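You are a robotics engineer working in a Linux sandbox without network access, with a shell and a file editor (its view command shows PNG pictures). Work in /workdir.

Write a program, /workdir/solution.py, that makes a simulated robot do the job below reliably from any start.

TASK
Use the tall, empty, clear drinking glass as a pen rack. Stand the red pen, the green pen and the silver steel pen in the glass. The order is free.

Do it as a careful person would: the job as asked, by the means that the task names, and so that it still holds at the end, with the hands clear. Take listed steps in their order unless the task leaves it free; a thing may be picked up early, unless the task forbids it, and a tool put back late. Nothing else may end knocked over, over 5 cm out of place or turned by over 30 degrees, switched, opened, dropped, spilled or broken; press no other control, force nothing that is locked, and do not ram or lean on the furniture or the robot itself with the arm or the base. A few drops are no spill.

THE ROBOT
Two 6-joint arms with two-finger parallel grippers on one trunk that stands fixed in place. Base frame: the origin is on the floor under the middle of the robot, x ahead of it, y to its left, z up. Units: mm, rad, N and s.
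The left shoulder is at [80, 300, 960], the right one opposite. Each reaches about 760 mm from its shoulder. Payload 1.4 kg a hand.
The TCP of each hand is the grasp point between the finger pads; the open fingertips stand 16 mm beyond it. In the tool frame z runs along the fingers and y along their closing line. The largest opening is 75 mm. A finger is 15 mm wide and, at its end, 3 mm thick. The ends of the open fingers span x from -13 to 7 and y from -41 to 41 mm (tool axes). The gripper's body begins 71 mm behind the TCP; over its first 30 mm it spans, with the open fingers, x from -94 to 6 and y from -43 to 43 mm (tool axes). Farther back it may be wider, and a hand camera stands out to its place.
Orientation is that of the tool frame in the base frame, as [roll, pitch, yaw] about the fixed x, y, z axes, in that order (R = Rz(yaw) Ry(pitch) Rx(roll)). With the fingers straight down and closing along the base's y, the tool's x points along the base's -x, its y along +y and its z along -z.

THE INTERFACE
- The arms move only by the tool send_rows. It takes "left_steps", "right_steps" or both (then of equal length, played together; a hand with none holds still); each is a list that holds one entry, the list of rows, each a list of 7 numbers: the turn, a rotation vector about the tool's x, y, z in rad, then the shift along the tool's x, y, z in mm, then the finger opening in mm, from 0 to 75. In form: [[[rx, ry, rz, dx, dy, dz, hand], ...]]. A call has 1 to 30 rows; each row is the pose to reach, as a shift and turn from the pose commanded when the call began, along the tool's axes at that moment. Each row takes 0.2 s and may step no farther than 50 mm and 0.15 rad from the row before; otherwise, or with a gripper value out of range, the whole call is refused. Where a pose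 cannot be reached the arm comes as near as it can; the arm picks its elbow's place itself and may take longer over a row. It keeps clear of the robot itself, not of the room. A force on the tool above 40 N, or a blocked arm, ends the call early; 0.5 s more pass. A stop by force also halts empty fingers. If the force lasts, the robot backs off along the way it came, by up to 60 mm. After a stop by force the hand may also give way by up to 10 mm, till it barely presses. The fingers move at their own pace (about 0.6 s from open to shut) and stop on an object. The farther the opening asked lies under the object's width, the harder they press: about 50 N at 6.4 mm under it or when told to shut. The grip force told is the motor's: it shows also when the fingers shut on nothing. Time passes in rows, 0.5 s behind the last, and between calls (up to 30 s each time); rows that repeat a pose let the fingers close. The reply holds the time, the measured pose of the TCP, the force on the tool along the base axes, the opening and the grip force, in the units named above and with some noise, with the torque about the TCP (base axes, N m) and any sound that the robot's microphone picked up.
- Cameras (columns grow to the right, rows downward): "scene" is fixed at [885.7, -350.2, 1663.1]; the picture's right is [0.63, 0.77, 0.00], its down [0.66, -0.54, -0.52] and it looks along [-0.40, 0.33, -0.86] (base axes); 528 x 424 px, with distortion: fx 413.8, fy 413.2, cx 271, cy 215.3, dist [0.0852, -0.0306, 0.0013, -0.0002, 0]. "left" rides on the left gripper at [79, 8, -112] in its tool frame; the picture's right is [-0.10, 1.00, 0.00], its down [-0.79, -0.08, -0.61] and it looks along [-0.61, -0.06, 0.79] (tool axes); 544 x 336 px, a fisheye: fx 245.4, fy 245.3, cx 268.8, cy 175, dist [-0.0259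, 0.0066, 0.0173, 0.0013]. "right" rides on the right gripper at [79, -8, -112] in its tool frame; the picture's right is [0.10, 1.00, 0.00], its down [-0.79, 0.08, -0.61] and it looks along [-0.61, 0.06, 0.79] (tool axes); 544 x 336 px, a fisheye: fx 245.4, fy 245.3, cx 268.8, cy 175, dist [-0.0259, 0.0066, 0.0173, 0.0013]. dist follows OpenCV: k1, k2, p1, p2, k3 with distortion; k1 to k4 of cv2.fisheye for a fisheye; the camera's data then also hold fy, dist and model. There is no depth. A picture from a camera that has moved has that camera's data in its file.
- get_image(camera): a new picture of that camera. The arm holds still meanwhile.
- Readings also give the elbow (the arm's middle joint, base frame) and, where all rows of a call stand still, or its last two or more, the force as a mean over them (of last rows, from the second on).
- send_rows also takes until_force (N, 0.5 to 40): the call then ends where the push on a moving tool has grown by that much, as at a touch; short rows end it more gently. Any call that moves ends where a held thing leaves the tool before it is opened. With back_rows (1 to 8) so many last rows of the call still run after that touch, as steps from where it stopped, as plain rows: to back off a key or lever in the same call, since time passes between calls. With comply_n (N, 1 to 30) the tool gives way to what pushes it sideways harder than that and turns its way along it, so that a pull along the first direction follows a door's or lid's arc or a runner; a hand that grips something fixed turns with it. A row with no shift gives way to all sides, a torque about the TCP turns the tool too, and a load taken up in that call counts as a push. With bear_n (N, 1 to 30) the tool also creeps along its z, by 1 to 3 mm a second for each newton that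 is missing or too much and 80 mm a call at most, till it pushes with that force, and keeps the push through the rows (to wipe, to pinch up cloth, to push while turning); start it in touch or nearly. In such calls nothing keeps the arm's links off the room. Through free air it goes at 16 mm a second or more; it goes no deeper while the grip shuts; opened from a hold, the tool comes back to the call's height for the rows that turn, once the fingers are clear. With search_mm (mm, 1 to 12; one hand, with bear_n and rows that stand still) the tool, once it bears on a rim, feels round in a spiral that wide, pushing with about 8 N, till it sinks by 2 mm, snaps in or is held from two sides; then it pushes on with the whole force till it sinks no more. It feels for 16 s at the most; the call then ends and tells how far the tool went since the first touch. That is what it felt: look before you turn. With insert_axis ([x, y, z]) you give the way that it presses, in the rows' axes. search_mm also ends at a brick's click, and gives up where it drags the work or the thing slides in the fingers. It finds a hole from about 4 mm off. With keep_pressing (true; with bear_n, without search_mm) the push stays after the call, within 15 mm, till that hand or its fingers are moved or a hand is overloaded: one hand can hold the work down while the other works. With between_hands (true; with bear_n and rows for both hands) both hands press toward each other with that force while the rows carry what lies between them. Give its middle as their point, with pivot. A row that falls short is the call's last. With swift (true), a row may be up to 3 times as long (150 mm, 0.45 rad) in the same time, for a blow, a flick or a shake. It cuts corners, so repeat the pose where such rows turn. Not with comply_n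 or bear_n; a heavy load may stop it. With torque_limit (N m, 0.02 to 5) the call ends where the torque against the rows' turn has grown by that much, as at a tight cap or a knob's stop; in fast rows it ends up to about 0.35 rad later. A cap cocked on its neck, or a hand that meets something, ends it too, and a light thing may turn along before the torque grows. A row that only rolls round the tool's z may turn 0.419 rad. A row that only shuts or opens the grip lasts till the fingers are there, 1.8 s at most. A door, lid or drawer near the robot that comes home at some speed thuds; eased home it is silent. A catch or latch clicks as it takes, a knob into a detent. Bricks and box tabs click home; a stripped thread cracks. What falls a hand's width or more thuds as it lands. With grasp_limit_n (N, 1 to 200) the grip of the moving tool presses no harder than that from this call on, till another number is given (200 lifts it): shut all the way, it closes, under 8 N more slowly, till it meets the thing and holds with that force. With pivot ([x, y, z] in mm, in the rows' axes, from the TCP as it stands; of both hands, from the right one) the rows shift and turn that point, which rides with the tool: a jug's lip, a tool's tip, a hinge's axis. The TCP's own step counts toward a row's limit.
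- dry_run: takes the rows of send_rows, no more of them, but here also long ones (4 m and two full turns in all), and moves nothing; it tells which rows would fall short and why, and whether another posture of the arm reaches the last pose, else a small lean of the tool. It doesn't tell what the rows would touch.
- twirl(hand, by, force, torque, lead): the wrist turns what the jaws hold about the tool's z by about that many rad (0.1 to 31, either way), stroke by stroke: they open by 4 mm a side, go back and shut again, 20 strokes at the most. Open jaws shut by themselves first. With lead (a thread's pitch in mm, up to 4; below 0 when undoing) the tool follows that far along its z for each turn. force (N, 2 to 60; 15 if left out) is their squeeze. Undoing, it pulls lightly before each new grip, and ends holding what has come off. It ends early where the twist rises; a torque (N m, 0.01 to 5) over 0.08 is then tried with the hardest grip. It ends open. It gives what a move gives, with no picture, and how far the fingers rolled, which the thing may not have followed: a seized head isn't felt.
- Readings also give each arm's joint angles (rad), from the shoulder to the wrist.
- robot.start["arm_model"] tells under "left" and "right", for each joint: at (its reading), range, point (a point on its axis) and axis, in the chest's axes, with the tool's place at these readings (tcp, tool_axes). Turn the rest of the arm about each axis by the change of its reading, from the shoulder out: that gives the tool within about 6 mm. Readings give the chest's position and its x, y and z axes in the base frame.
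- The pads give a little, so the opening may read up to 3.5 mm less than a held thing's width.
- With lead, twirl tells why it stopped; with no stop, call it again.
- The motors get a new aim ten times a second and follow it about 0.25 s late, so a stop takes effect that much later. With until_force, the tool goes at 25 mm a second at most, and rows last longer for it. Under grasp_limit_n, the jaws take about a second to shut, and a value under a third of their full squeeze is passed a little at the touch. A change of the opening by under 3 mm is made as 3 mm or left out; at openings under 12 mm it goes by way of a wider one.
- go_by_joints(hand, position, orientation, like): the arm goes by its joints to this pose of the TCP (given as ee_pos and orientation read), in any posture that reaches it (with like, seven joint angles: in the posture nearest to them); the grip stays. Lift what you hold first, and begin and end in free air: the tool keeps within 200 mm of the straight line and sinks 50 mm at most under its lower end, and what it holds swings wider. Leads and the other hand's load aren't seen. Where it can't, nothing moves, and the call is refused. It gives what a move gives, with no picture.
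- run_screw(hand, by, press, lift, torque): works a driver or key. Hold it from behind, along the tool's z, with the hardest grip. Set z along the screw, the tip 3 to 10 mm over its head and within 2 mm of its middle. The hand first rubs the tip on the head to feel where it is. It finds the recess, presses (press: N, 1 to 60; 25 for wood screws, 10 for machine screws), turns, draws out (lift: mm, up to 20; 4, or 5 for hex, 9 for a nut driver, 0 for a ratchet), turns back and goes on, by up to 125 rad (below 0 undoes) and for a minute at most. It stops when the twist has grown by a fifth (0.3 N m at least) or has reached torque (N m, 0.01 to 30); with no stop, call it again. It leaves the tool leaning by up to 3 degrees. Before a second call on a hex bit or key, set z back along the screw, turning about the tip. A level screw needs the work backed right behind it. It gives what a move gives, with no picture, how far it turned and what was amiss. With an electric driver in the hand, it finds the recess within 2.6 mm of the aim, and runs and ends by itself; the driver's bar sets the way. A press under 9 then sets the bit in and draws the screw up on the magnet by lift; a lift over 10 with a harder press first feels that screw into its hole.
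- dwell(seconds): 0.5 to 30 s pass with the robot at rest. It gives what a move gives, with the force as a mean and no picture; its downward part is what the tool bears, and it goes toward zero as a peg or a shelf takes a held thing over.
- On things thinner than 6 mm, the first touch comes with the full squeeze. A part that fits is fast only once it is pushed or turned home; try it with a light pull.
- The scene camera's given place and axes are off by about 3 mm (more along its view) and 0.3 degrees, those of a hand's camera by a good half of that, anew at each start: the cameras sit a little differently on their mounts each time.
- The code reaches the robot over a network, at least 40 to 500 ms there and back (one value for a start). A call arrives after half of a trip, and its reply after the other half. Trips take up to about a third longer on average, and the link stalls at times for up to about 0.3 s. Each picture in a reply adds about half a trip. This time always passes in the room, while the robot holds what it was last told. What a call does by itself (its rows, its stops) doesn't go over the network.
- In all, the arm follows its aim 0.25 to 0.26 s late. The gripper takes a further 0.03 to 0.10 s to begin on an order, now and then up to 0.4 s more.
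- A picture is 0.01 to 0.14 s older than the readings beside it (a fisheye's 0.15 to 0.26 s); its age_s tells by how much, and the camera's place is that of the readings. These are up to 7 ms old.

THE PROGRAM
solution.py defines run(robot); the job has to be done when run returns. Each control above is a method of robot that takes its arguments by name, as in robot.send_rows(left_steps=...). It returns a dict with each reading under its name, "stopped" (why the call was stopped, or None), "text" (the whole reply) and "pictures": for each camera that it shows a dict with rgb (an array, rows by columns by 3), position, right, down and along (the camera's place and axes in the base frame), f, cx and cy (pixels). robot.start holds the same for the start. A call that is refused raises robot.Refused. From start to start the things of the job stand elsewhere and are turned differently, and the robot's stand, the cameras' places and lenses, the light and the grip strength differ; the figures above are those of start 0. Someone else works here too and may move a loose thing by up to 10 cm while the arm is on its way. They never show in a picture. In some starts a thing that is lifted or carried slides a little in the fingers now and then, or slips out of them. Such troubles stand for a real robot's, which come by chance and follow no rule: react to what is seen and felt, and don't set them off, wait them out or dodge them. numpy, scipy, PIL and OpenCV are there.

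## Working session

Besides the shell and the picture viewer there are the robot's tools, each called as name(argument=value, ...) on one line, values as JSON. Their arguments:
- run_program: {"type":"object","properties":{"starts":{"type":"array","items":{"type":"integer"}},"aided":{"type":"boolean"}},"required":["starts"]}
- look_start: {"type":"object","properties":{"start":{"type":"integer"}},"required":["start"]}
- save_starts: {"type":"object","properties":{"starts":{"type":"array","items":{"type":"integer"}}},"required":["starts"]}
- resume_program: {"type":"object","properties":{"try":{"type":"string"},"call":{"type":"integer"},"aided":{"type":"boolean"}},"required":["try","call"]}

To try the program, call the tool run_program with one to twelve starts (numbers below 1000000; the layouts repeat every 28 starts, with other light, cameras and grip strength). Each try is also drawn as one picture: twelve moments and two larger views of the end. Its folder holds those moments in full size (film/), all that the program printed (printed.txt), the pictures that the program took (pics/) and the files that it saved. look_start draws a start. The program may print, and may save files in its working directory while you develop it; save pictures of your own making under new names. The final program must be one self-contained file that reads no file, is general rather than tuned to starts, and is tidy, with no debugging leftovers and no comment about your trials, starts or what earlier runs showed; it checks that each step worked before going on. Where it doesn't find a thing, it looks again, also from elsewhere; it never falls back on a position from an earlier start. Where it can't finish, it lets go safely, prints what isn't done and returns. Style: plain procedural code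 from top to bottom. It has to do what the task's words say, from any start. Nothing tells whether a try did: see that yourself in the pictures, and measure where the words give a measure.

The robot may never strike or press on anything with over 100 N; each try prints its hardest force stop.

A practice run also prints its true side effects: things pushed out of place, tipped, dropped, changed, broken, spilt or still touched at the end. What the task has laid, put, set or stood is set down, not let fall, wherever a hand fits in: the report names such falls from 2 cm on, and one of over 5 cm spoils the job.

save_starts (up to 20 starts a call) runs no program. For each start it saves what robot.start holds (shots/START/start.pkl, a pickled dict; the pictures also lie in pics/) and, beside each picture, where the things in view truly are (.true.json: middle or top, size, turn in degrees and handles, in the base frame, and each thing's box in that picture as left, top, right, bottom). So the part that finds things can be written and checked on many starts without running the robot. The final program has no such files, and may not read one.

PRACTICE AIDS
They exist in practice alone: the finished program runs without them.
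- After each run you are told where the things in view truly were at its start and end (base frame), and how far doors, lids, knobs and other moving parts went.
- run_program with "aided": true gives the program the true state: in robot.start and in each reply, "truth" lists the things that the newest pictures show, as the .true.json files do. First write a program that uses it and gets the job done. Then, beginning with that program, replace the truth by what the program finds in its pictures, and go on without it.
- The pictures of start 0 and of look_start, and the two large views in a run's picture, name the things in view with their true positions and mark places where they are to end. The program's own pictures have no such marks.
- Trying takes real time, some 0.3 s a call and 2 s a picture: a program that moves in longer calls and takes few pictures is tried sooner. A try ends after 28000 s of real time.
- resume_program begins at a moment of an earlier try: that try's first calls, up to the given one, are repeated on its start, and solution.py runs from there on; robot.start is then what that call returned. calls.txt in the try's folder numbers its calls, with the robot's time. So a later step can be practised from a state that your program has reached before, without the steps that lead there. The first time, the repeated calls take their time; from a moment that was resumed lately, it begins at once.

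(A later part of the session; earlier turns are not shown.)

```bash
cd /workdir; ls; wc -l src/*; cat build.sh; cat src/a_head* src/b_geom* src/x_dev*
```

```text
__pycache__
build.sh
cam.py
ed.py
exp1.py
exp_base.py
kin.py
kin_core.py
layouts.py
lib.py
montage.py
old
pics
plan0.py
runs
shots
show.py
show_truth.py
showlog.py
solution.py
src
start0
tmp
   59 src/a_head.py
  131 src/b_geom.py
  402 src/c_vision.py
  206 src/d_plan.py
  125 src/e_move.py
  350 src/f_job.py
  127 src/t_aided1.py
   38 src/t_collect.py
   35 src/t_sysid.py
   22 src/x_dev.py
 1495 total
#!/bin/bash
cd /workdir
cat src/a_head.py src/b_geom.py src/x_dev.py src/c_vision.py <(printf '\n\n') src/d_plan.py <(printf '\n\n') src/e_move.py src/f_job.py > solution.py
if [ "$1" = final ]; then python - <<'PY'
import re
s=''.join(l for l in open('solution.py') if '# DEV' not in l)
open('solution.py','w').write(re.sub(r'\n{4,}','\n\n\n',s).replace('\n\n# ------','\n\n\n# ------').replace('\n\n\n\n','\n\n\n'))
PY
fi
python -m py_compile solution.py && wc solution.py
"""Stand the red, the green and the steel pen in the drinking glass.

A pen is pinched near one end, swung upright, led into the glass under the eyes of the scene camera
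and of the other hand, lowered to the glass's floor and let go. A pen that lies out of reach of that
grasp is first laid down nearer to the robot. Units are mm and rad, in the base frame unless noted.
"""
import cv2
import numpy as np
from scipy.spatial.transform import Rotation

DEG = np.pi / 180
UP = np.array([0.0, 0.0, 1.0])

# The things on the table. The short pen comes first, while the rim is still free for the fingers.
TABLE = 780.0
PEN_LENGTH = {"steel": 124.0, "red": 142.0, "green": 142.0}
PEN_RADIUS = 5.0
RIM, RIM_RADIUS = TABLE + 115, 38.0
FLOOR, FOOT_RADIUS = TABLE + 9, 31.0
CAP, CAP_RADIUS, BOTTLE_RADIUS = TABLE + 216, 16.0, 33.0
NOWHERE = np.array([3000.0, 3000.0])

# Where to search, and the least scores that count as a find.
WORK_CENTRE, WORK_REACH = np.array([590.0, 30.0]), np.array([280.0, 440.0])
LOOKOUTS = [("left", 270, 140, -0.2), ("right", 270, -140, 0.2), ("right", 400, -370, 0.6), ("left", 400, 350, -0.6)]
PEN_MATCH, TRACE_MATCH, HELD_MATCH, STANDING_MATCH, GLASS_MATCH, BOTTLE_MATCH = 0.34, 0.72, 0.33, 0.6, 0.38, 0.08
FINE = 1.25

# The arms. Their joints are swing, shoulder, elbow, wrist pitch, wrist yaw and roll.
SIDE = {"left": 1.0, "right": -1.0}
OTHER = {"left": "right", "right": "left"}
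BASE = {"left": np.array([60.0, 300.0, 960.0]), "right": np.array([60.0, -300.0, 960.0])}
SHOULDER, UPPER_ARM, FOREARM, FOREARM_BEND, WRIST_LINK = 20.0, 264.0, 252.2, 0.2402, 74.0
WRIST_TO_TCP = np.array([44.0, 0.0, 166.3])
JOINT_LOW = np.array([-1.6, -1.4, 0.24, -1.536, -1.536, -2.059])
JOINT_HIGH = np.array([1.6, 2.059, 3.0, 1.536, 1.536, 2.059])
SIDEWAYS_LIMIT = 590.0

# The hand, in tool axes: its camera, balls (x, y, z, r) that cover it, and corners of its parts.
HAND_CAMERA = np.array([79.0, 0.0, -112.0])
HAND_BALLS = np.array(
    [(x, side * y, z, r) for side in (-1, 1) for x, y, z, r in
     [(-8, 18, -20, 14), (-32, 18, -38, 15), (-3, 30, -55, 10), (-45, 30, -58, 12),
      (-84, 30, -62, 10), (-4, 33, -88, 12), (-84, 33, -88, 12)]]
    + [(-44, 0, -120, 33), (-44, 0, -166, 36), (40, 0, -120, 10), (87, 0, -122, 24)], float)
FINGER = np.array([(7, 0, 16), (7, 3, 16), (-13, 0, 16), (6, 20, -37), (6, 25, -64), (6, 0, -64),
                   (-94, 0, -58), (-94, 25, -58)], float)
FINGER_UNDERSIDE = np.array([(7, side * y, z) for side in (-1, 1) for z in range(-60, 17, 4)
                             for y in (5, 18 - 0.3 * z)])
PALM = np.array([(x, y, z) for x in (-94, 6) for y in (-60, 0, 60) for z in (-58, -150)], float)
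WIDE, OPEN, AJAR, SHUT = 75.0, 40.0, 21.0, 0.0
PINCHED = (4.0, 14.5)
END_GRIP = {"steel": 21.0, "red": 26.0, "green": 26.0}


class Setback(Exception):
    """A step did not work, and the job has to be looked at afresh."""


# ---------------------------------------------------------------- geometry

def turn(axis, angle):
    """Rotation matrices about the x, y or z axis (0, 1, 2)."""
    angle = np.asarray(angle, float)
    i, j = (axis + 1) % 3, (axis + 2) % 3
    rot = np.zeros(angle.shape + (3, 3))
    rot[..., axis, axis] = 1
    rot[..., i, i] = rot[..., j, j] = np.cos(angle)
    rot[..., j, i] = np.sin(angle)
    rot[..., i, j] = -np.sin(angle)
    return rot


def heading(yaw):
    return np.stack([np.cos(yaw), np.sin(yaw)], -1)


def at_height(xy, z):
    xy = np.asarray(xy, float)
    return np.concatenate([xy, np.broadcast_to(z, xy.shape[:-1])[..., None]], -1)


def norm(v):
    return np.linalg.norm(v, axis=-1)


def unit(v):
    return v / (norm(v)[..., None] + 1e-9)


def combinations(*values):
    return [g.ravel() for g in np.meshgrid(*values, indexing="ij")]


def gap_to_segment(points, a, b):
    share = np.clip((points - a) @ (b - a) / ((b - a) @ (b - a)), 0, 1)
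    return norm(points - a - share[..., None] * (b - a))


def circle(xy, radius, z):
    return at_height(xy + radius * heading(np.arange(0, 360, 15) * DEG), z)


def pose_in(read, hand):
    return np.array(read[hand + "_ee_pos"]), Rotation.from_euler("xyz", read[hand + "_orientation"]).as_matrix()


def forward(hand, q):
    """The tool's pose at these joint angles, and points on the links behind it."""
    swing, shoulder, elbow, pitch, yaw, roll = np.moveaxis(q, -1, 0)
    plane = turn(2, swing)
    elbow_at = BASE[hand] + SHOULDER * plane[..., 0] + UPPER_ARM * (plane @ turn(1, shoulder))[..., 2]
    pitch_at = elbow_at + FOREARM * (plane @ turn(1, shoulder + elbow - FOREARM_BEND))[..., 2]
    link = plane @ turn(1, shoulder + elbow + pitch)
    wrist = pitch_at + WRIST_LINK * link[..., 2]
    rot = link @ turn(0, yaw) @ turn(2, roll)
    links = [wrist - 62 * link[..., 0]] + [pitch_at + s * (elbow_at - pitch_at) for s in (0, 0.3, 0.6, 1)]
    return wrist + rot @ WRIST_TO_TCP, rot, np.stack(links, -2)


def inverse(hand, pos, rot):
    """Joint angles for a tool pose, and about how many mm it lies inside the arm's reach."""
    wrist = pos - rot @ WRIST_TO_TCP - BASE[hand]
    swing = np.arctan2(wrist[..., 1], wrist[..., 0])
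    local = turn(2, -swing) @ rot
    slope = np.arctan2(local[..., 0, 2], local[..., 2, 2]) % (2 * np.pi)
    yaw = -np.arcsin(np.clip(local[..., 1, 2], -1, 1))
    roll = np.arctan2(local[..., 1, 0], local[..., 1, 1])
    out = norm(wrist[..., :2]) - SHOULDER - WRIST_LINK * np.sin(slope)
    up = wrist[..., 2] - WRIST_LINK * np.cos(slope)
    span = np.hypot(out, up)
    bend = np.arccos(np.clip((span**2 - UPPER_ARM**2 - FOREARM**2) / (2 * UPPER_ARM * FOREARM), -1, 0.975))
    shoulder = np.arctan2(out, up) - np.arctan2(FOREARM * np.sin(bend), UPPER_ARM + FOREARM * np.cos(bend))
    elbow = bend + FOREARM_BEND
    q = np.stack([swing, shoulder, elbow, slope - shoulder - elbow, yaw, roll], -1)
    joint_room = 150 * np.minimum(q - JOINT_LOW, JOINT_HIGH - q).min(-1)
    return q, np.minimum(joint_room, UPPER_ARM + FOREARM - span)


def arm_balls(hand, q, extra=np.zeros((0, 4))):
    """Centres and radii of balls that cover the arm, with extra ones given in tool axes."""
    pos, rot, links = forward(hand, q)
    balls = np.vstack([HAND_BALLS, extra])
    centres = pos[..., None, :] + balls[:, :3] @ np.swapaxes(rot, -1, -2)
    return np.concatenate([centres, links], -2), np.r_[balls[:, 3], 42, 48, 38, 38, 48]


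def clearance(centres, radii, posts):
    """Least gap from the balls to the table, the room's sides and upright posts (xy, radius, top)."""
    gap = np.minimum(centres[..., 2] - TABLE, SIDEWAYS_LIMIT - abs(centres[..., 1]))
    for xy, radius, top in posts:
        beside, above = norm(centres[..., :2] - xy) - radius, centres[..., 2] - top
        outside = np.hypot(np.maximum(beside, 0), np.maximum(above, 0))
        gap = np.minimum(gap, outside + np.minimum(np.maximum(beside, above), 0))
    return (gap - radii).min(-1)


def gap_between(centres, radii, other_centres, other_radii):
    """Least gap from each set of balls to one other set."""
    return ((norm(centres[..., None, :] - other_centres) - other_radii).min(-1) - radii).min(-1)


def posts_of(world, with_glass=True):
    """The bottle and the glass, with the pens that stick out of it, as upright posts."""
    posts = [(world["bottle"], BOTTLE_RADIUS, CAP - 40), (world["bottle"], CAP_RADIUS + 3, CAP)]
    if with_glass:
        posts.append((world["glass"], RIM_RADIUS + 5, RIM + 30) if world["standing"] else (world["glass"], RIM_RADIUS + 2, RIM))
    return posts


def pen_ends(name, pen):
    half = heading(pen["yaw"]) * PEN_LENGTH[name] / 2
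    return pen["xy"] - half, pen["xy"] + half


def on_held_pen(lean, distance):
    """A point so far along a pinched pen, in tool axes. The fingertips took it leaning, in touch with the table."""
    depth = 16 - (PEN_RADIUS - 9 * abs(np.sin(lean))) / np.cos(lean)
    return np.stack(np.broadcast_arrays(distance * np.cos(lean), 0.0, depth + distance * np.sin(lean)), -1)


def held_balls(grasp):
    """Balls over the fingertips and over the pen that they hold, in tool axes."""
    tips = np.array([(0, -15, 8, 9), (0, 15, 8, 9)], float)
    if grasp is None:
        return tips
    points = on_held_pen(grasp["lean"], grasp["ahead"] - np.linspace(0, PEN_LENGTH[grasp["name"]], 10))
    return np.vstack([tips, np.c_[points, np.full(len(points), PEN_RADIUS)]])


import pickle, time, traceback  # DEV
LOG = []  # DEV
OUT = [None]  # DEV
def out(*a): print(*a, file=OUT[0], flush=True)  # DEV
TAG = ['']  # DEV
np.set_printoptions(suppress=True, precision=2, linewidth=200)  # DEV
def trace(rig, hand, *what):  # DEV
    r = rig['read']  # DEV
    out('      ', hand[0], 't', r['clock'], *what, 'at', r[hand + '_ee_pos'], 'F', r[hand + '_force'], 'open', r[hand + '_opening'], r[hand + '_gripper_force'], r['stopped'] or '', [l for l in r['text'].split('\n') if 'sound' in l.lower()] or '')  # DEV
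def keep(rig, camera, reply):  # DEV
    LOG.append({'tag': TAG[0], 'camera': camera, 'cam': reply['pictures'][camera], 'truth': reply.get('truth'), 'read': {k: v for k, v in rig['read'].items() if k not in ('pictures', 'text', 'truth')}, 'held': {h: g and dict(g) for h, g in rig['held'].items()}, 'world': pickle.loads(pickle.dumps({k: v for k, v in WORLD[0].items()}))})  # DEV
    T = [(t['name'][:5], [int(v) for v in t['centre']], int(t['yaw']), t['tilt']) for t in reply.get('truth') or [] if t['name'].endswith('pen') or 'glass' in t['name']]  # DEV
    out('   pic', len(LOG) - 1, camera, *T)  # DEV
def tag(t):  # DEV
    TAG[0] = t  # DEV
    out('--', t)  # DEV
def note(*a):  # DEV
    out('  ', *[{k: (round(float(x), 2) if isinstance(x, (float, np.floating)) else x) for k, x in v.items()} if isinstance(v, dict) else round(float(v), 2) if isinstance(v, (float, np.floating)) else v for v in a])  # DEV
WORLD = [None]  # DEV
SETBACKS = []  # DEV
def dump():  # DEV
    pickle.dump(LOG, open('log.pkl', 'wb'))  # DEV
```

```bash
cd /workdir; cat src/c_vision*
```

```text
# ---------------------------------------------------------------- pictures

def camera_axes(cam):
    return np.array([cam["right"], cam["down"], cam["along"]], float)


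def project(cam, points):
    """Pixel positions of points in the base frame."""
    x, y, z = np.moveaxis((points - cam["position"]) @ camera_axes(cam).T, -1, 0)
    k = cam["dist"]
    if cam["model"] == "fisheye":
        off_axis = np.hypot(x, y) + 1e-9
        angle = np.arctan2(off_axis, z)
        scale = angle * np.polyval([k[3], k[2], k[1], k[0], 1], angle**2) / off_axis
        u, v = x * scale, y * scale
    else:
        x, y = x / np.maximum(z, 1), y / np.maximum(z, 1)
        r2 = np.minimum(x * x + y * y, 1.2)
        scale = np.polyval([k[4], k[1], k[0], 1], r2)
        u = x * scale + 2 * k[2] * x * y + k[3] * (r2 + 2 * x * x)
        v = y * scale + 2 * k[3] * x * y + k[2] * (r2 + 2 * y * y)
    return np.clip(np.stack([cam["cx"] + cam["f"] * u, cam["cy"] + cam["fy"] * v], -1), -2000, 2000)


def turned_camera(cam, rotation_vector):
    right, down, along = Rotation.from_rotvec(rotation_vector).apply(camera_axes(cam))
    return {**cam, "right": right, "down": down, "along": along}


def shifted_camera(cam, shift):
    return {**cam, "position": cam["position"] + shift}


def blot(cam, mask, points, grow=0):
    """Clear the mask over the outline of these points."""
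    outline = cv2.convexHull(project(cam, points).round().astype(np.int32))
    cv2.fillConvexPoly(mask, outline, 0)
    cv2.polylines(mask, [outline], True, 0, 2 * grow + 1)


def masked(cam, posts=(), pens=()):
    """The picture with upright posts and lying pens masked out."""
    clear = cam["clear"].copy()
    for xy, radius, top in posts:
        if xy is not NOWHERE:
            blot(cam, clear, np.vstack([circle(xy, radius + 2, TABLE), circle(xy, radius + 2, top)]))
    for name, pen in pens:
        blot(cam, clear, np.vstack([circle(end, 10, TABLE + PEN_RADIUS) for end in pen_ends(name, pen)]))
    return {**cam, "clear": clear}


def inside_edge(cam, xy, yaw):
    """The picture with what lies beyond a table's edge through xy masked out; yaw points onto the table."""
    outline = np.array([(2, -900, 0), (2, 900, 0), (900, 900, 0), (900, -900, 0), (2, -900, 0)]) @ turn(2, yaw).T
    border = at_height(xy, TABLE) + np.vstack([np.linspace(a, b, 90) for a, b in zip(outline, outline[1:])])
    top = cv2.fillPoly(np.zeros_like(cam["clear"]), [project(cam, border).round().astype(np.int32)], 1)
    return {**cam, "clear": cam["clear"] * top}


def log_colours(rgb):
    return np.log(rgb.astype(np.float32) + 12)


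def with_colours(cam, rgb):
    return {**cam, "rgb": rgb, "colours": cv2.GaussianBlur(log_colours(rgb), (0, 0), 0.6)}


def without_pen(cam, name, pen):
    """The picture as it would be without a pen that lies there."""
    hole = 1 - masked({**cam, "clear": np.ones_like(cam["clear"])}, pens=[(name, pen)])["clear"]
    return with_colours(cam, cv2.inpaint(cam["rgb"], cv2.dilate(hole, np.ones((5, 5))), 3, cv2.INPAINT_TELEA))


def prepare(cam, camera, read):
    """Add to a picture its log colours and a mask of where the robot does not hide the room."""
    rows, columns = np.indices(cam["rgb"].shape[:2])
    clear = np.ones(rows.shape, np.uint8)
    if cam["model"] == "fisheye":
        clear[np.hypot(columns - cam["cx"], rows - cam["cy"]) > 1.05 * cam["f"]] = 0
    for hand in SIDE:
        pos, rot = pose_in(read, hand)
        parts = [pos + (FINGER + [0, read[hand + "_opening"] / 2, 0]) * [1, side, 1] @ rot.T for side in (-1, 1)]
        parts.append(pos + PALM @ rot.T)
        if hand != camera:
            balls = zip(*arm_balls(hand, inverse(hand, pos, rot)[0], held_balls(None)))
            parts += [centre + circle(0, radius + 6, 0) @ camera_axes(cam) for centre, radius in balls]
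        for part in parts:
            if hand == camera or ((part - cam["position"]) @ cam["along"]).min() > 20:
                blot(cam, clear, part, grow=4)
    return with_colours({**cam, "clear": clear}, cam["rgb"])


def sample(cam, picture, points):
    """A picture's values at a grid of points in the base frame."""
    pixels = project(cam, points).astype(np.float32)
    return cv2.remap(picture, pixels[..., 0], pixels[..., 1], cv2.INTER_LINEAR)


def plane_grid(centre, along, across, reach, step):
    """Points on a plane, with columns along one direction and rows across it."""
    a, b = (np.arange(-(r // step), r // step + 1) * step for r in np.broadcast_to(reach, 2))
    return centre + a[None, :, None] * along + b[:, None, None] * across


def level_grid(xy, z, reach, step, yaw=0.0):
    return plane_grid(at_height(xy, z), *turn(2, yaw).T[:2], reach, step)


def facing_axes(cam, point, direction):
    """Two axes square to the line of sight to a point, the first as near to the direction as can be."""
    sight = unit(point - cam["position"])
    across = unit(np.cross(sight, direction))
    return np.cross(across, sight), across


def shifted(picture, columns, rows):
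    """The picture's values so many columns and rows farther on."""
    move = np.float32([[1, 0, -columns], [0, 1, -rows]])
    return cv2.warpAffine(picture, move, picture.shape[1::-1], borderMode=cv2.BORDER_REPLICATE)


def peak(scores, places):
    best = np.unravel_index(np.argmax(scores), scores.shape)
    return places[best], float(scores[best])


# ---------------------------------------------------------------- finding the table, the bottle and the glass

def find_edge(cam, centre, yaw, reach, step=2.0):
    """A point on the table's edge, the last long straight line on the way toward yaw, and that line's strength."""
    grid = level_grid(centre, TABLE, reach, step, yaw)
    grey = sample(cam, cam["colours"], grid).mean(-1)
    clear = cv2.erode(sample(cam, cam["clear"], grid), np.ones((5, 5), np.uint8)) > 0
    slope = np.sort(np.where(clear, abs(shifted(grey, 1, 0) - shifted(grey, -1, 0)), np.inf), 0)
    length = clear.sum(0)
    strength = np.where(length * step > 100, slope[length // 3, np.arange(len(length))], 0)
    lines = np.flatnonzero((strength > max(0.04, 0.3 * strength.max())) & (strength > np.roll(strength, 1)))
    return (grid[:, lines[-1], :2].mean(0), strength.max()) if len(lines) else (np.full(2, np.nan), 0.0)


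def find_corner(cam):
    """The x of the table's near edge and the y of its right edge, each NaN if it is not seen."""
    near, _ = find_edge(cam, WORK_CENTRE + [-160, 60], 0.0, (130, 270))
    right, _ = find_edge(cam, WORK_CENTRE + [50, -300], np.pi / 2, (150, 190))
    return np.array([near[0], right[1]])


def table_only(cam, edges, reach, sway):
    """A close picture with the table's edges, which can pass for a pen, masked out, and those edges as it shows them.

    Each edge is a point and the yaw that leads onto the table. It is sought within reach and sway of that.
    """
    shown = []
    for xy, yaw in edges:
        centre = cam["position"][:2] + heading(yaw) * ((xy - cam["position"][:2]) @ heading(yaw))
        yaws = yaw + np.arange(-sway, sway + 1e-6, 0.5 * DEG)
        (xy, strength), turned = max(((find_edge(cam, centre, y, (reach, 260), 1.5), y) for y in yaws), key=lambda e: e[0][1])
        note('edge', (xy - centre) @ heading(yaw), strength, turned / DEG)  # DEV
        shown.append((xy, turned) if strength > 0.1 else (centre - reach * heading(yaw), yaw))
    for edge in shown:
        cam = inside_edge(cam, *edge)
    return cam, shown


def outline_scores(cam, feet):
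    """How well the picture's lines follow the rim, the foot and the two sides of a glass standing at each point."""
    rows, columns = np.gradient(cam["colours"].mean(-1))
    power, cosine, sine = (cv2.GaussianBlur(v, (0, 0), 0.9) for v in
                           (columns**2 + rows**2, rows**2 - columns**2, -2 * rows * columns))
    noise = 2 * np.median(power[cam["clear"] > 0]) + 2e-5
    lines = np.stack([cosine, sine], -1) * (cam["clear"] / (power + noise))[..., None]

    toward = cam["position"] - feet
    facing = np.arctan2(toward[:, 1], toward[:, 0])[:, None]
    height, flare = RIM - TABLE, RIM_RADIUS - FOOT_RADIUS
    graze = np.arccos(np.minimum((FOOT_RADIUS + flare / height * toward[:, 2]) / norm(toward[:, :2]), 1))[:, None]
    around, upward = np.linspace(-np.pi, np.pi, 40), np.linspace(0.1, 0.85, 10)
    curves = [at_height((RIM_RADIUS - 1) * heading(facing + around), height),
              at_height(FOOT_RADIUS * heading(facing + around[12:28]), 2)]
    curves += [at_height((FOOT_RADIUS + flare * upward)[:, None] * heading(facing + side * graze), height * upward)
               for side in (-1, 1)]
    scores = []
    for curve in curves:
        points = feet[:, None] + curve
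        course = np.gradient(project(cam, points), axis=1)
        doubled = heading(2 * np.arctan2(course[..., 1], course[..., 0]))
        scores.append((sample(cam, lines, points) * doubled).sum(-1).mean(1))
    return np.array(scores)


def find_bottle(cam):
    """The bottle's place, from its round yellow cap and its upright sides, and how well that matched."""
    grid = level_grid(WORK_CENTRE + [100, 0], CAP - 8, (250, WORK_REACH[1]), 2.0)
    colours = sample(cam, cam["colours"], grid) - np.median(cam["colours"][cam["clear"] > 0], 0)
    yellow = np.clip((colours[..., :2].min(-1) - colours[..., 2] - 0.1) / 0.2, 0, 1) * sample(cam, cam["clear"], grid)
    radius = norm(np.indices((35, 35)).T - 17) * 2.0
    disc, surround = radius < CAP_RADIUS + 2, abs(radius - CAP_RADIUS - 14) < 4
    cap = cv2.filter2D(yellow, -1, disc / disc.sum() - 0.6 * surround / surround.sum()).ravel()
    likely = np.argsort(-cap)[:1500]
    places = grid.reshape(-1, 3)[likely, :2]
    sides = outline_scores(cam, at_height(places, TABLE))[2:].mean(0)
    return peak(cap[likely] * (0.5 + 0.5 * sides), places)


def find_glass(cam, xy, reach, bottle):
    """The glass's place within reach of xy, from the bright ring of its rim and its outline, and how well that matched."""
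    step = 1.5
    grid = level_grid(xy, RIM, np.add(reach, RIM_RADIUS + 8), step)
    grey = sample(cam, cam["colours"], grid).mean(-1)
    clear = cv2.erode(sample(cam, cam["clear"], grid), np.ones((7, 7), np.uint8))
    ring = np.zeros_like(grey)
    for way in heading(np.arange(24) * np.pi / 24) / step:
        inner, outer = shifted(grey, *way * -4), shifted(grey, *way * 4)
        ridge = np.tanh((grey - (inner + outer) / 2 - 0.3 * abs(inner - outer)) / 0.04) * clear
        for side in (-1, 1):
            ring += shifted(np.maximum(ridge, -0.3), *way * side * (RIM_RADIUS - 1)) / 48
    allowed = (abs(grid[..., :2] - xy) <= reach).all(-1) & (norm(grid[..., :2] - bottle) > 58)
    likely = np.argsort(-ring[allowed])[:8000]
    places = grid[allowed][likely, :2]
    return peak(0.3 * ring[allowed][likely] + [0.4, 0.1, 0.1, 0.1] @ outline_scores(cam, at_height(places, TABLE)), places)


def aimed_at_glass(cam, world, margin=0.0):
    """A hand's camera, turned so that it shows the glass where that is known to be; None if that is not clear."""
    rim = at_height(world["glass"], RIM)
    sight, distance = unit(rim - cam["position"]), norm(rim - cam["position"])
    offsets = plane_grid(0, *facing_axes(cam, rim, UP), 0.13 * distance, 1.5).reshape(-1, 3)
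    view, feet = masked(cam, posts_of(world, with_glass=False)[1:]), at_height(world["glass"], TABLE) + offsets
    rolls = np.arange(-8, 9, 2) * DEG
    scores = np.array([[0.55, 0.15, 0.15, 0.15] @ outline_scores(turned_camera(view, roll * sight), feet)
                       - 1.4 * roll**2 - 3 * (norm(offsets) / distance)**2 for roll in rolls])
    offset, score = peak(scores.max(0), offsets)
    note('aimed', offset.round(), rolls[np.argmax(scores.max(1))] / DEG, score, scores[:, norm(offsets - offset) > 20].max())  # DEV
    if score < max(GLASS_MATCH - 0.04, scores[:, norm(offsets - offset) > 20].max() + margin):
        return None
    cam = turned_camera(cam, rolls[np.argmax(scores.max(1))] * sight)
    return turned_camera(cam, np.cross(unit(rim + offset - cam["position"]), sight))


# ---------------------------------------------------------------- finding lying pens

def pen_evidence(cam, grid, step):
    """Where something stands out from the colour around it: at all, as red, as green, and as neither."""
    picture = sample(cam, cam["rgb"], grid)
    clear = cv2.erode(sample(cam, cam["clear"], grid), np.ones((3, 3), np.uint8))[..., None]
    # Masked places are chequered black and white, so that they cancel in the median.
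    chequer = (255 * (np.indices(clear.shape).sum(0) % 2)).astype(np.uint8)
    background = cv2.medianBlur(np.where(clear, picture, chequer), int(54 / step) | 1)
    change = (log_colours(picture) - log_colours(background)) * clear
    red, green, blue = np.moveaxis(change, -1, 0)
    evidence = {"any": np.tanh(cv2.blur(abs(change).mean(-1), (3, 3)) / 0.12)**2,
                "red": np.clip((red - np.maximum(green, blue) - 0.12) / 0.25, 0, 1),
                "green": np.clip((green - np.maximum(red, blue) - 0.04) / 0.15, 0, 1)}
    evidence["steel"] = evidence["any"] * (1 - 2 * evidence["red"] - 2 * evidence["green"])
    return {kind: (value - 0.25) * clear[..., 0] for kind, value in evidence.items()}


def pen_pattern(name):
    """A pen with its point forward, as the strips in which each kind of evidence counts for or against it."""
    half = PEN_LENGTH[name] / 2
    alone = [(-0.5, -half, half, 17, 25), (-0.2, half + 2, half + 22, -5, 5), (-0.2, -half - 22, -half - 2, -5, 5)]
    if name == "steel":
        return [("any", alone), (name, [(0.9, -half, half - 3, -5, 5)])]
    body = [(0.3 * weight, *extent) for weight, *extent in alone] + [(0.28, -half, half - 3, -4, 4)]
    barrel = [(0.58, -62, 20, -4, 4), (-0.12, -90, -62, -4, 4), (-0.12, 20, 54, -4, 4), (-0.3, -62, 20, 10, 20)]
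    return [("any", body), (name, barrel)]


def strip_kernel(strips, angle, step):
    """The weighted sum of the means over strips (weight, from and to along, from and to beside) at this angle."""
    offsets, kernel = plane_grid(0, *np.eye(2), 100, step), 0
    along, beside = offsets @ heading(angle), abs(offsets @ heading(angle + np.pi / 2))
    for weight, start, end, inner, outer in strips:
        depth = np.minimum(np.minimum(along - start, end - along), np.minimum(beside - inner, outer - beside))
        strip = np.clip(depth / step + 0.5, 0, 1)
        kernel = kernel + weight * strip / strip.sum()
    return kernel


def match_strips(evidence, strips, angle, step):
    return cv2.filter2D(evidence, -1, strip_kernel(strips, angle, step), borderType=cv2.BORDER_CONSTANT)


def find_lying_pen(cam, name, xy, reach, yaws, bias=lambda xy: 0.0):
    """The best match for a pen on the table within reach of xy, as its middle, yaw and score."""
    for step in (2.5, 1.0):
        grid = level_grid(xy, TABLE + PEN_RADIUS, np.add(reach, 96), step)
        evidence, score = pen_evidence(cam, grid, step), -np.inf
        base = np.where((abs(grid[..., :2] - xy) <= reach).all(-1), bias(grid[..., :2]), -9)
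        for angle in yaws:
            scores = sum(match_strips(evidence[kind], strips, angle, step) for kind, strips in pen_pattern(name))
            if (base + scores).max() > score:
                (xy, score), yaw = peak(base + scores, grid[..., :2]), angle
        reach, yaws = 10, yaw + np.arange(-4, 5) * DEG
    return {"xy": xy, "yaw": yaw, "score": score}


def edges_across(cam, xy, reach, yaw):
    """A fine grid on a lying pen's level, how sharply the colour changes there across yaw, and what is in view."""
    grid = level_grid(xy, TABLE + PEN_RADIUS, reach, 0.8, yaw)
    clear = cv2.erode(sample(cam, cam["clear"], grid), np.ones((3, 1), np.uint8))
    colours = cv2.blur(sample(cam, cam["colours"], grid), (5, 1))
    return grid[..., :2], abs(shifted(colours, 0, 0.5) - shifted(colours, 0, -0.5)).mean(-1) * clear, clear


def trace_pen(cam, name, pen):
    """Set a pen's line sideways and in yaw by its two sharp edges, which tell it from the hand's soft shadow."""
    best = {"score": -np.inf}
    for swing in np.arange(-16, 17) * DEG:
        grid, sharpness, clear = edges_across(cam, pen["xy"], (PEN_LENGTH[name] / 2 - 10, 36), pen["yaw"] + swing)
        edge = cv2.dilate(np.tanh((sharpness / 0.05)**2), np.ones((5, 1), np.uint8))
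        both = np.minimum(shifted(edge, 0, 5.5), shifted(edge, 0, -5.5))
        both = cv2.GaussianBlur(both, (1, 7), 1.5)
        scores = both.sum(1) / np.maximum(clear.sum(1), 60) - 0.5 * swing**2
        xy, score = peak(scores - 0.1 * np.linspace(-1, 1, len(grid))**2, grid.mean(1))
        if score > best["score"]:
            best = {"xy": xy, "yaw": pen["yaw"] + swing, "score": score}
    return best


def find_pen_end(cam, end, yaw):
    """How far toward yaw from this point a pen begins."""
    grid, sharpness, clear = edges_across(cam, end, (44, 8), yaw)
    sharpness, seen = np.sort(sharpness, 0)[-4:].mean(0), clear.mean(0) > 0.6
    body, ground = np.percentile(sharpness[seen], [80, 10]) if seen.any() else (1, 0)
    on_pen = np.clip((sharpness - ground) / (0.5 * (body - ground) + 1e-6), 0, 1) - 0.5
    along = (grid.mean(0) - end) @ heading(yaw)
    return along[np.argmin(np.cumsum(np.where(seen, on_pen, 1e-3 * along)))] + 2


def search_table(cam, world, name, corner):
    """A pen's best match on the near part of the table, clear of the things that lie behind the bottle."""
    def bias(xy):
        inside = (xy > corner - 15).all(-1) & (xy[..., 0] < corner[0] + 420) & (xy < world["bottle"] - [45, 70]).any(-1)
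        return np.where(inside, 0, -9) - 0.15 * sum(norm(xy - place) < 70 for place in world["doubts"][name])

    if name == "steel":
        cam = masked(inside_edge(inside_edge(cam, corner, 0.0), corner, np.pi / 2), pens=world["lying"].items())
    if name == "steel" or name in world["standing"]:
        cam = masked(cam, posts_of(world))
    return find_lying_pen(cam, name, WORK_CENTRE, WORK_REACH, np.arange(0, 360, 6) * DEG, bias)


# ---------------------------------------------------------------- finding upright pens

def changes(cam, later, tip, down, faint=0.05):
    """A grid that faces the camera around a pen's lower end, and how clearly its points have changed, shadows apart.

    The later picture is from the same place, but for the little that a soft arm creeps.
    """
    along, across = facing_axes(cam, tip, down)
    grid = plane_grid(tip - 30 * along, along, across, (110, 85), FINE)
    now, then = (sample(cam, view["colours"], grid) for view in (later, cam))
    crept = (shifted(then, *creep) for creep in zip(*combinations(*[np.arange(-3, 3.1, 0.5)] * 2)))
    then = min(crept, key=lambda then: np.abs(np.gradient((now - then).mean(-1))).sum())
    change = np.clip(128 + 100 * (now - then), 0, 255).astype(np.uint8)
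    change = abs(change.astype(np.float32) - cv2.medianBlur(change, 35)).mean(-1) / 100
    contrast = cv2.morphologyEx(then, cv2.MORPH_GRADIENT, np.ones((3, 3))).mean(-1)
    return grid, cv2.blur(np.tanh((change / (faint + 0.35 * contrast + 2 * np.median(change)))**2), (3, 5))


def cells_behind(cam, grid, points):
    """The rows and columns of a grid that lie on the lines of sight to these points."""
    corner, steps = grid[0, 0] - cam["position"], np.array([grid[1, 0], grid[0, 1]]) - grid[0, 0]
    sights, normal = points - cam["position"], np.cross(*steps)
    cells = (sights * (corner @ normal / (sights @ normal))[..., None] - corner) @ np.linalg.pinv(steps)
    return tuple(np.moveaxis(cells.round().astype(int).clip(0, np.subtract(grid.shape[:2], 1)), -1, 0))


def lower_end_scores(cam, later, name, tip, down, places):
    """How well a picture shows a hanging pen's lower end at each place, how the pen is swung, and toward which axis."""
    grid, changed = changes(cam, later, tip, down)
    narrow = changed - np.maximum(shifted(changed, 0, 9), shifted(changed, 0, -9))
    along, across = facing_axes(cam, tip, down)
    strips = [(0.7, (45 - PEN_LENGTH[name]) * (along @ down), 0, -3, 3), (0.3, -20, 0, -3, 3), (-0.4, 0, 20, -3, 3)]
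    angles, cells = np.arange(-30, 31, 2) * DEG, cells_behind(cam, grid, places)
    scores = np.array([match_strips(narrow, strips, angle, FINE) - 0.4 * angle**2 for angle in angles])
    return scores.max(0)[cells], np.sin(angles[scores.argmax(0)[cells]]) * (along @ down), across


def find_held_pen(views, name, tip, down):
    """A hanging pen's lower end and direction near the expected ones, and how many of the views show it.

    Each view is a picture without the pen and a later one with it.
    """
    offsets = np.stack(combinations(*[np.arange(-42, 43, 1.5)] * 3), -1)
    sightings = [lower_end_scores(cam, later, name, tip, down, tip + offsets) for cam, later in views]
    scores, swings, axes = map(np.array, zip(*sightings))
    best = np.argmax(np.maximum(scores, 0.25).sum(0) - 0.2 * norm(offsets / [30, 30, 36])**2)
    seen = scores[:, best] > HELD_MATCH
    swing = np.linalg.solve(axes[seen].T @ axes[seen] + 0.1 * np.eye(3), axes[seen].T @ swings[seen, best])
    note('held', scores[:, best], offsets[best], swing / DEG)  # DEV
    return tip + offsets[best], unit(down + swing), seen.sum()


def leans_in_glass(cam, later, glass):
    """Whether something new runs from the glass's floor up over its rim, as a pen that stands in it does."""
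    grid, changed = changes(cam, later, at_height(glass, FLOOR + 25), -UP, faint=0.025)
    feet = np.vstack([circle(glass, radius, FLOOR) for radius in (8, 16, 24)])
    lines = np.linspace(feet[:, None], circle(glass, RIM_RADIUS - 7, RIM + 8), 30)[5:]
    note('leans', changed[cells_behind(cam, grid, lines)].mean(0).max())  # DEV
    return changed[cells_behind(cam, grid, lines)].mean(0).max() > STANDING_MATCH
```

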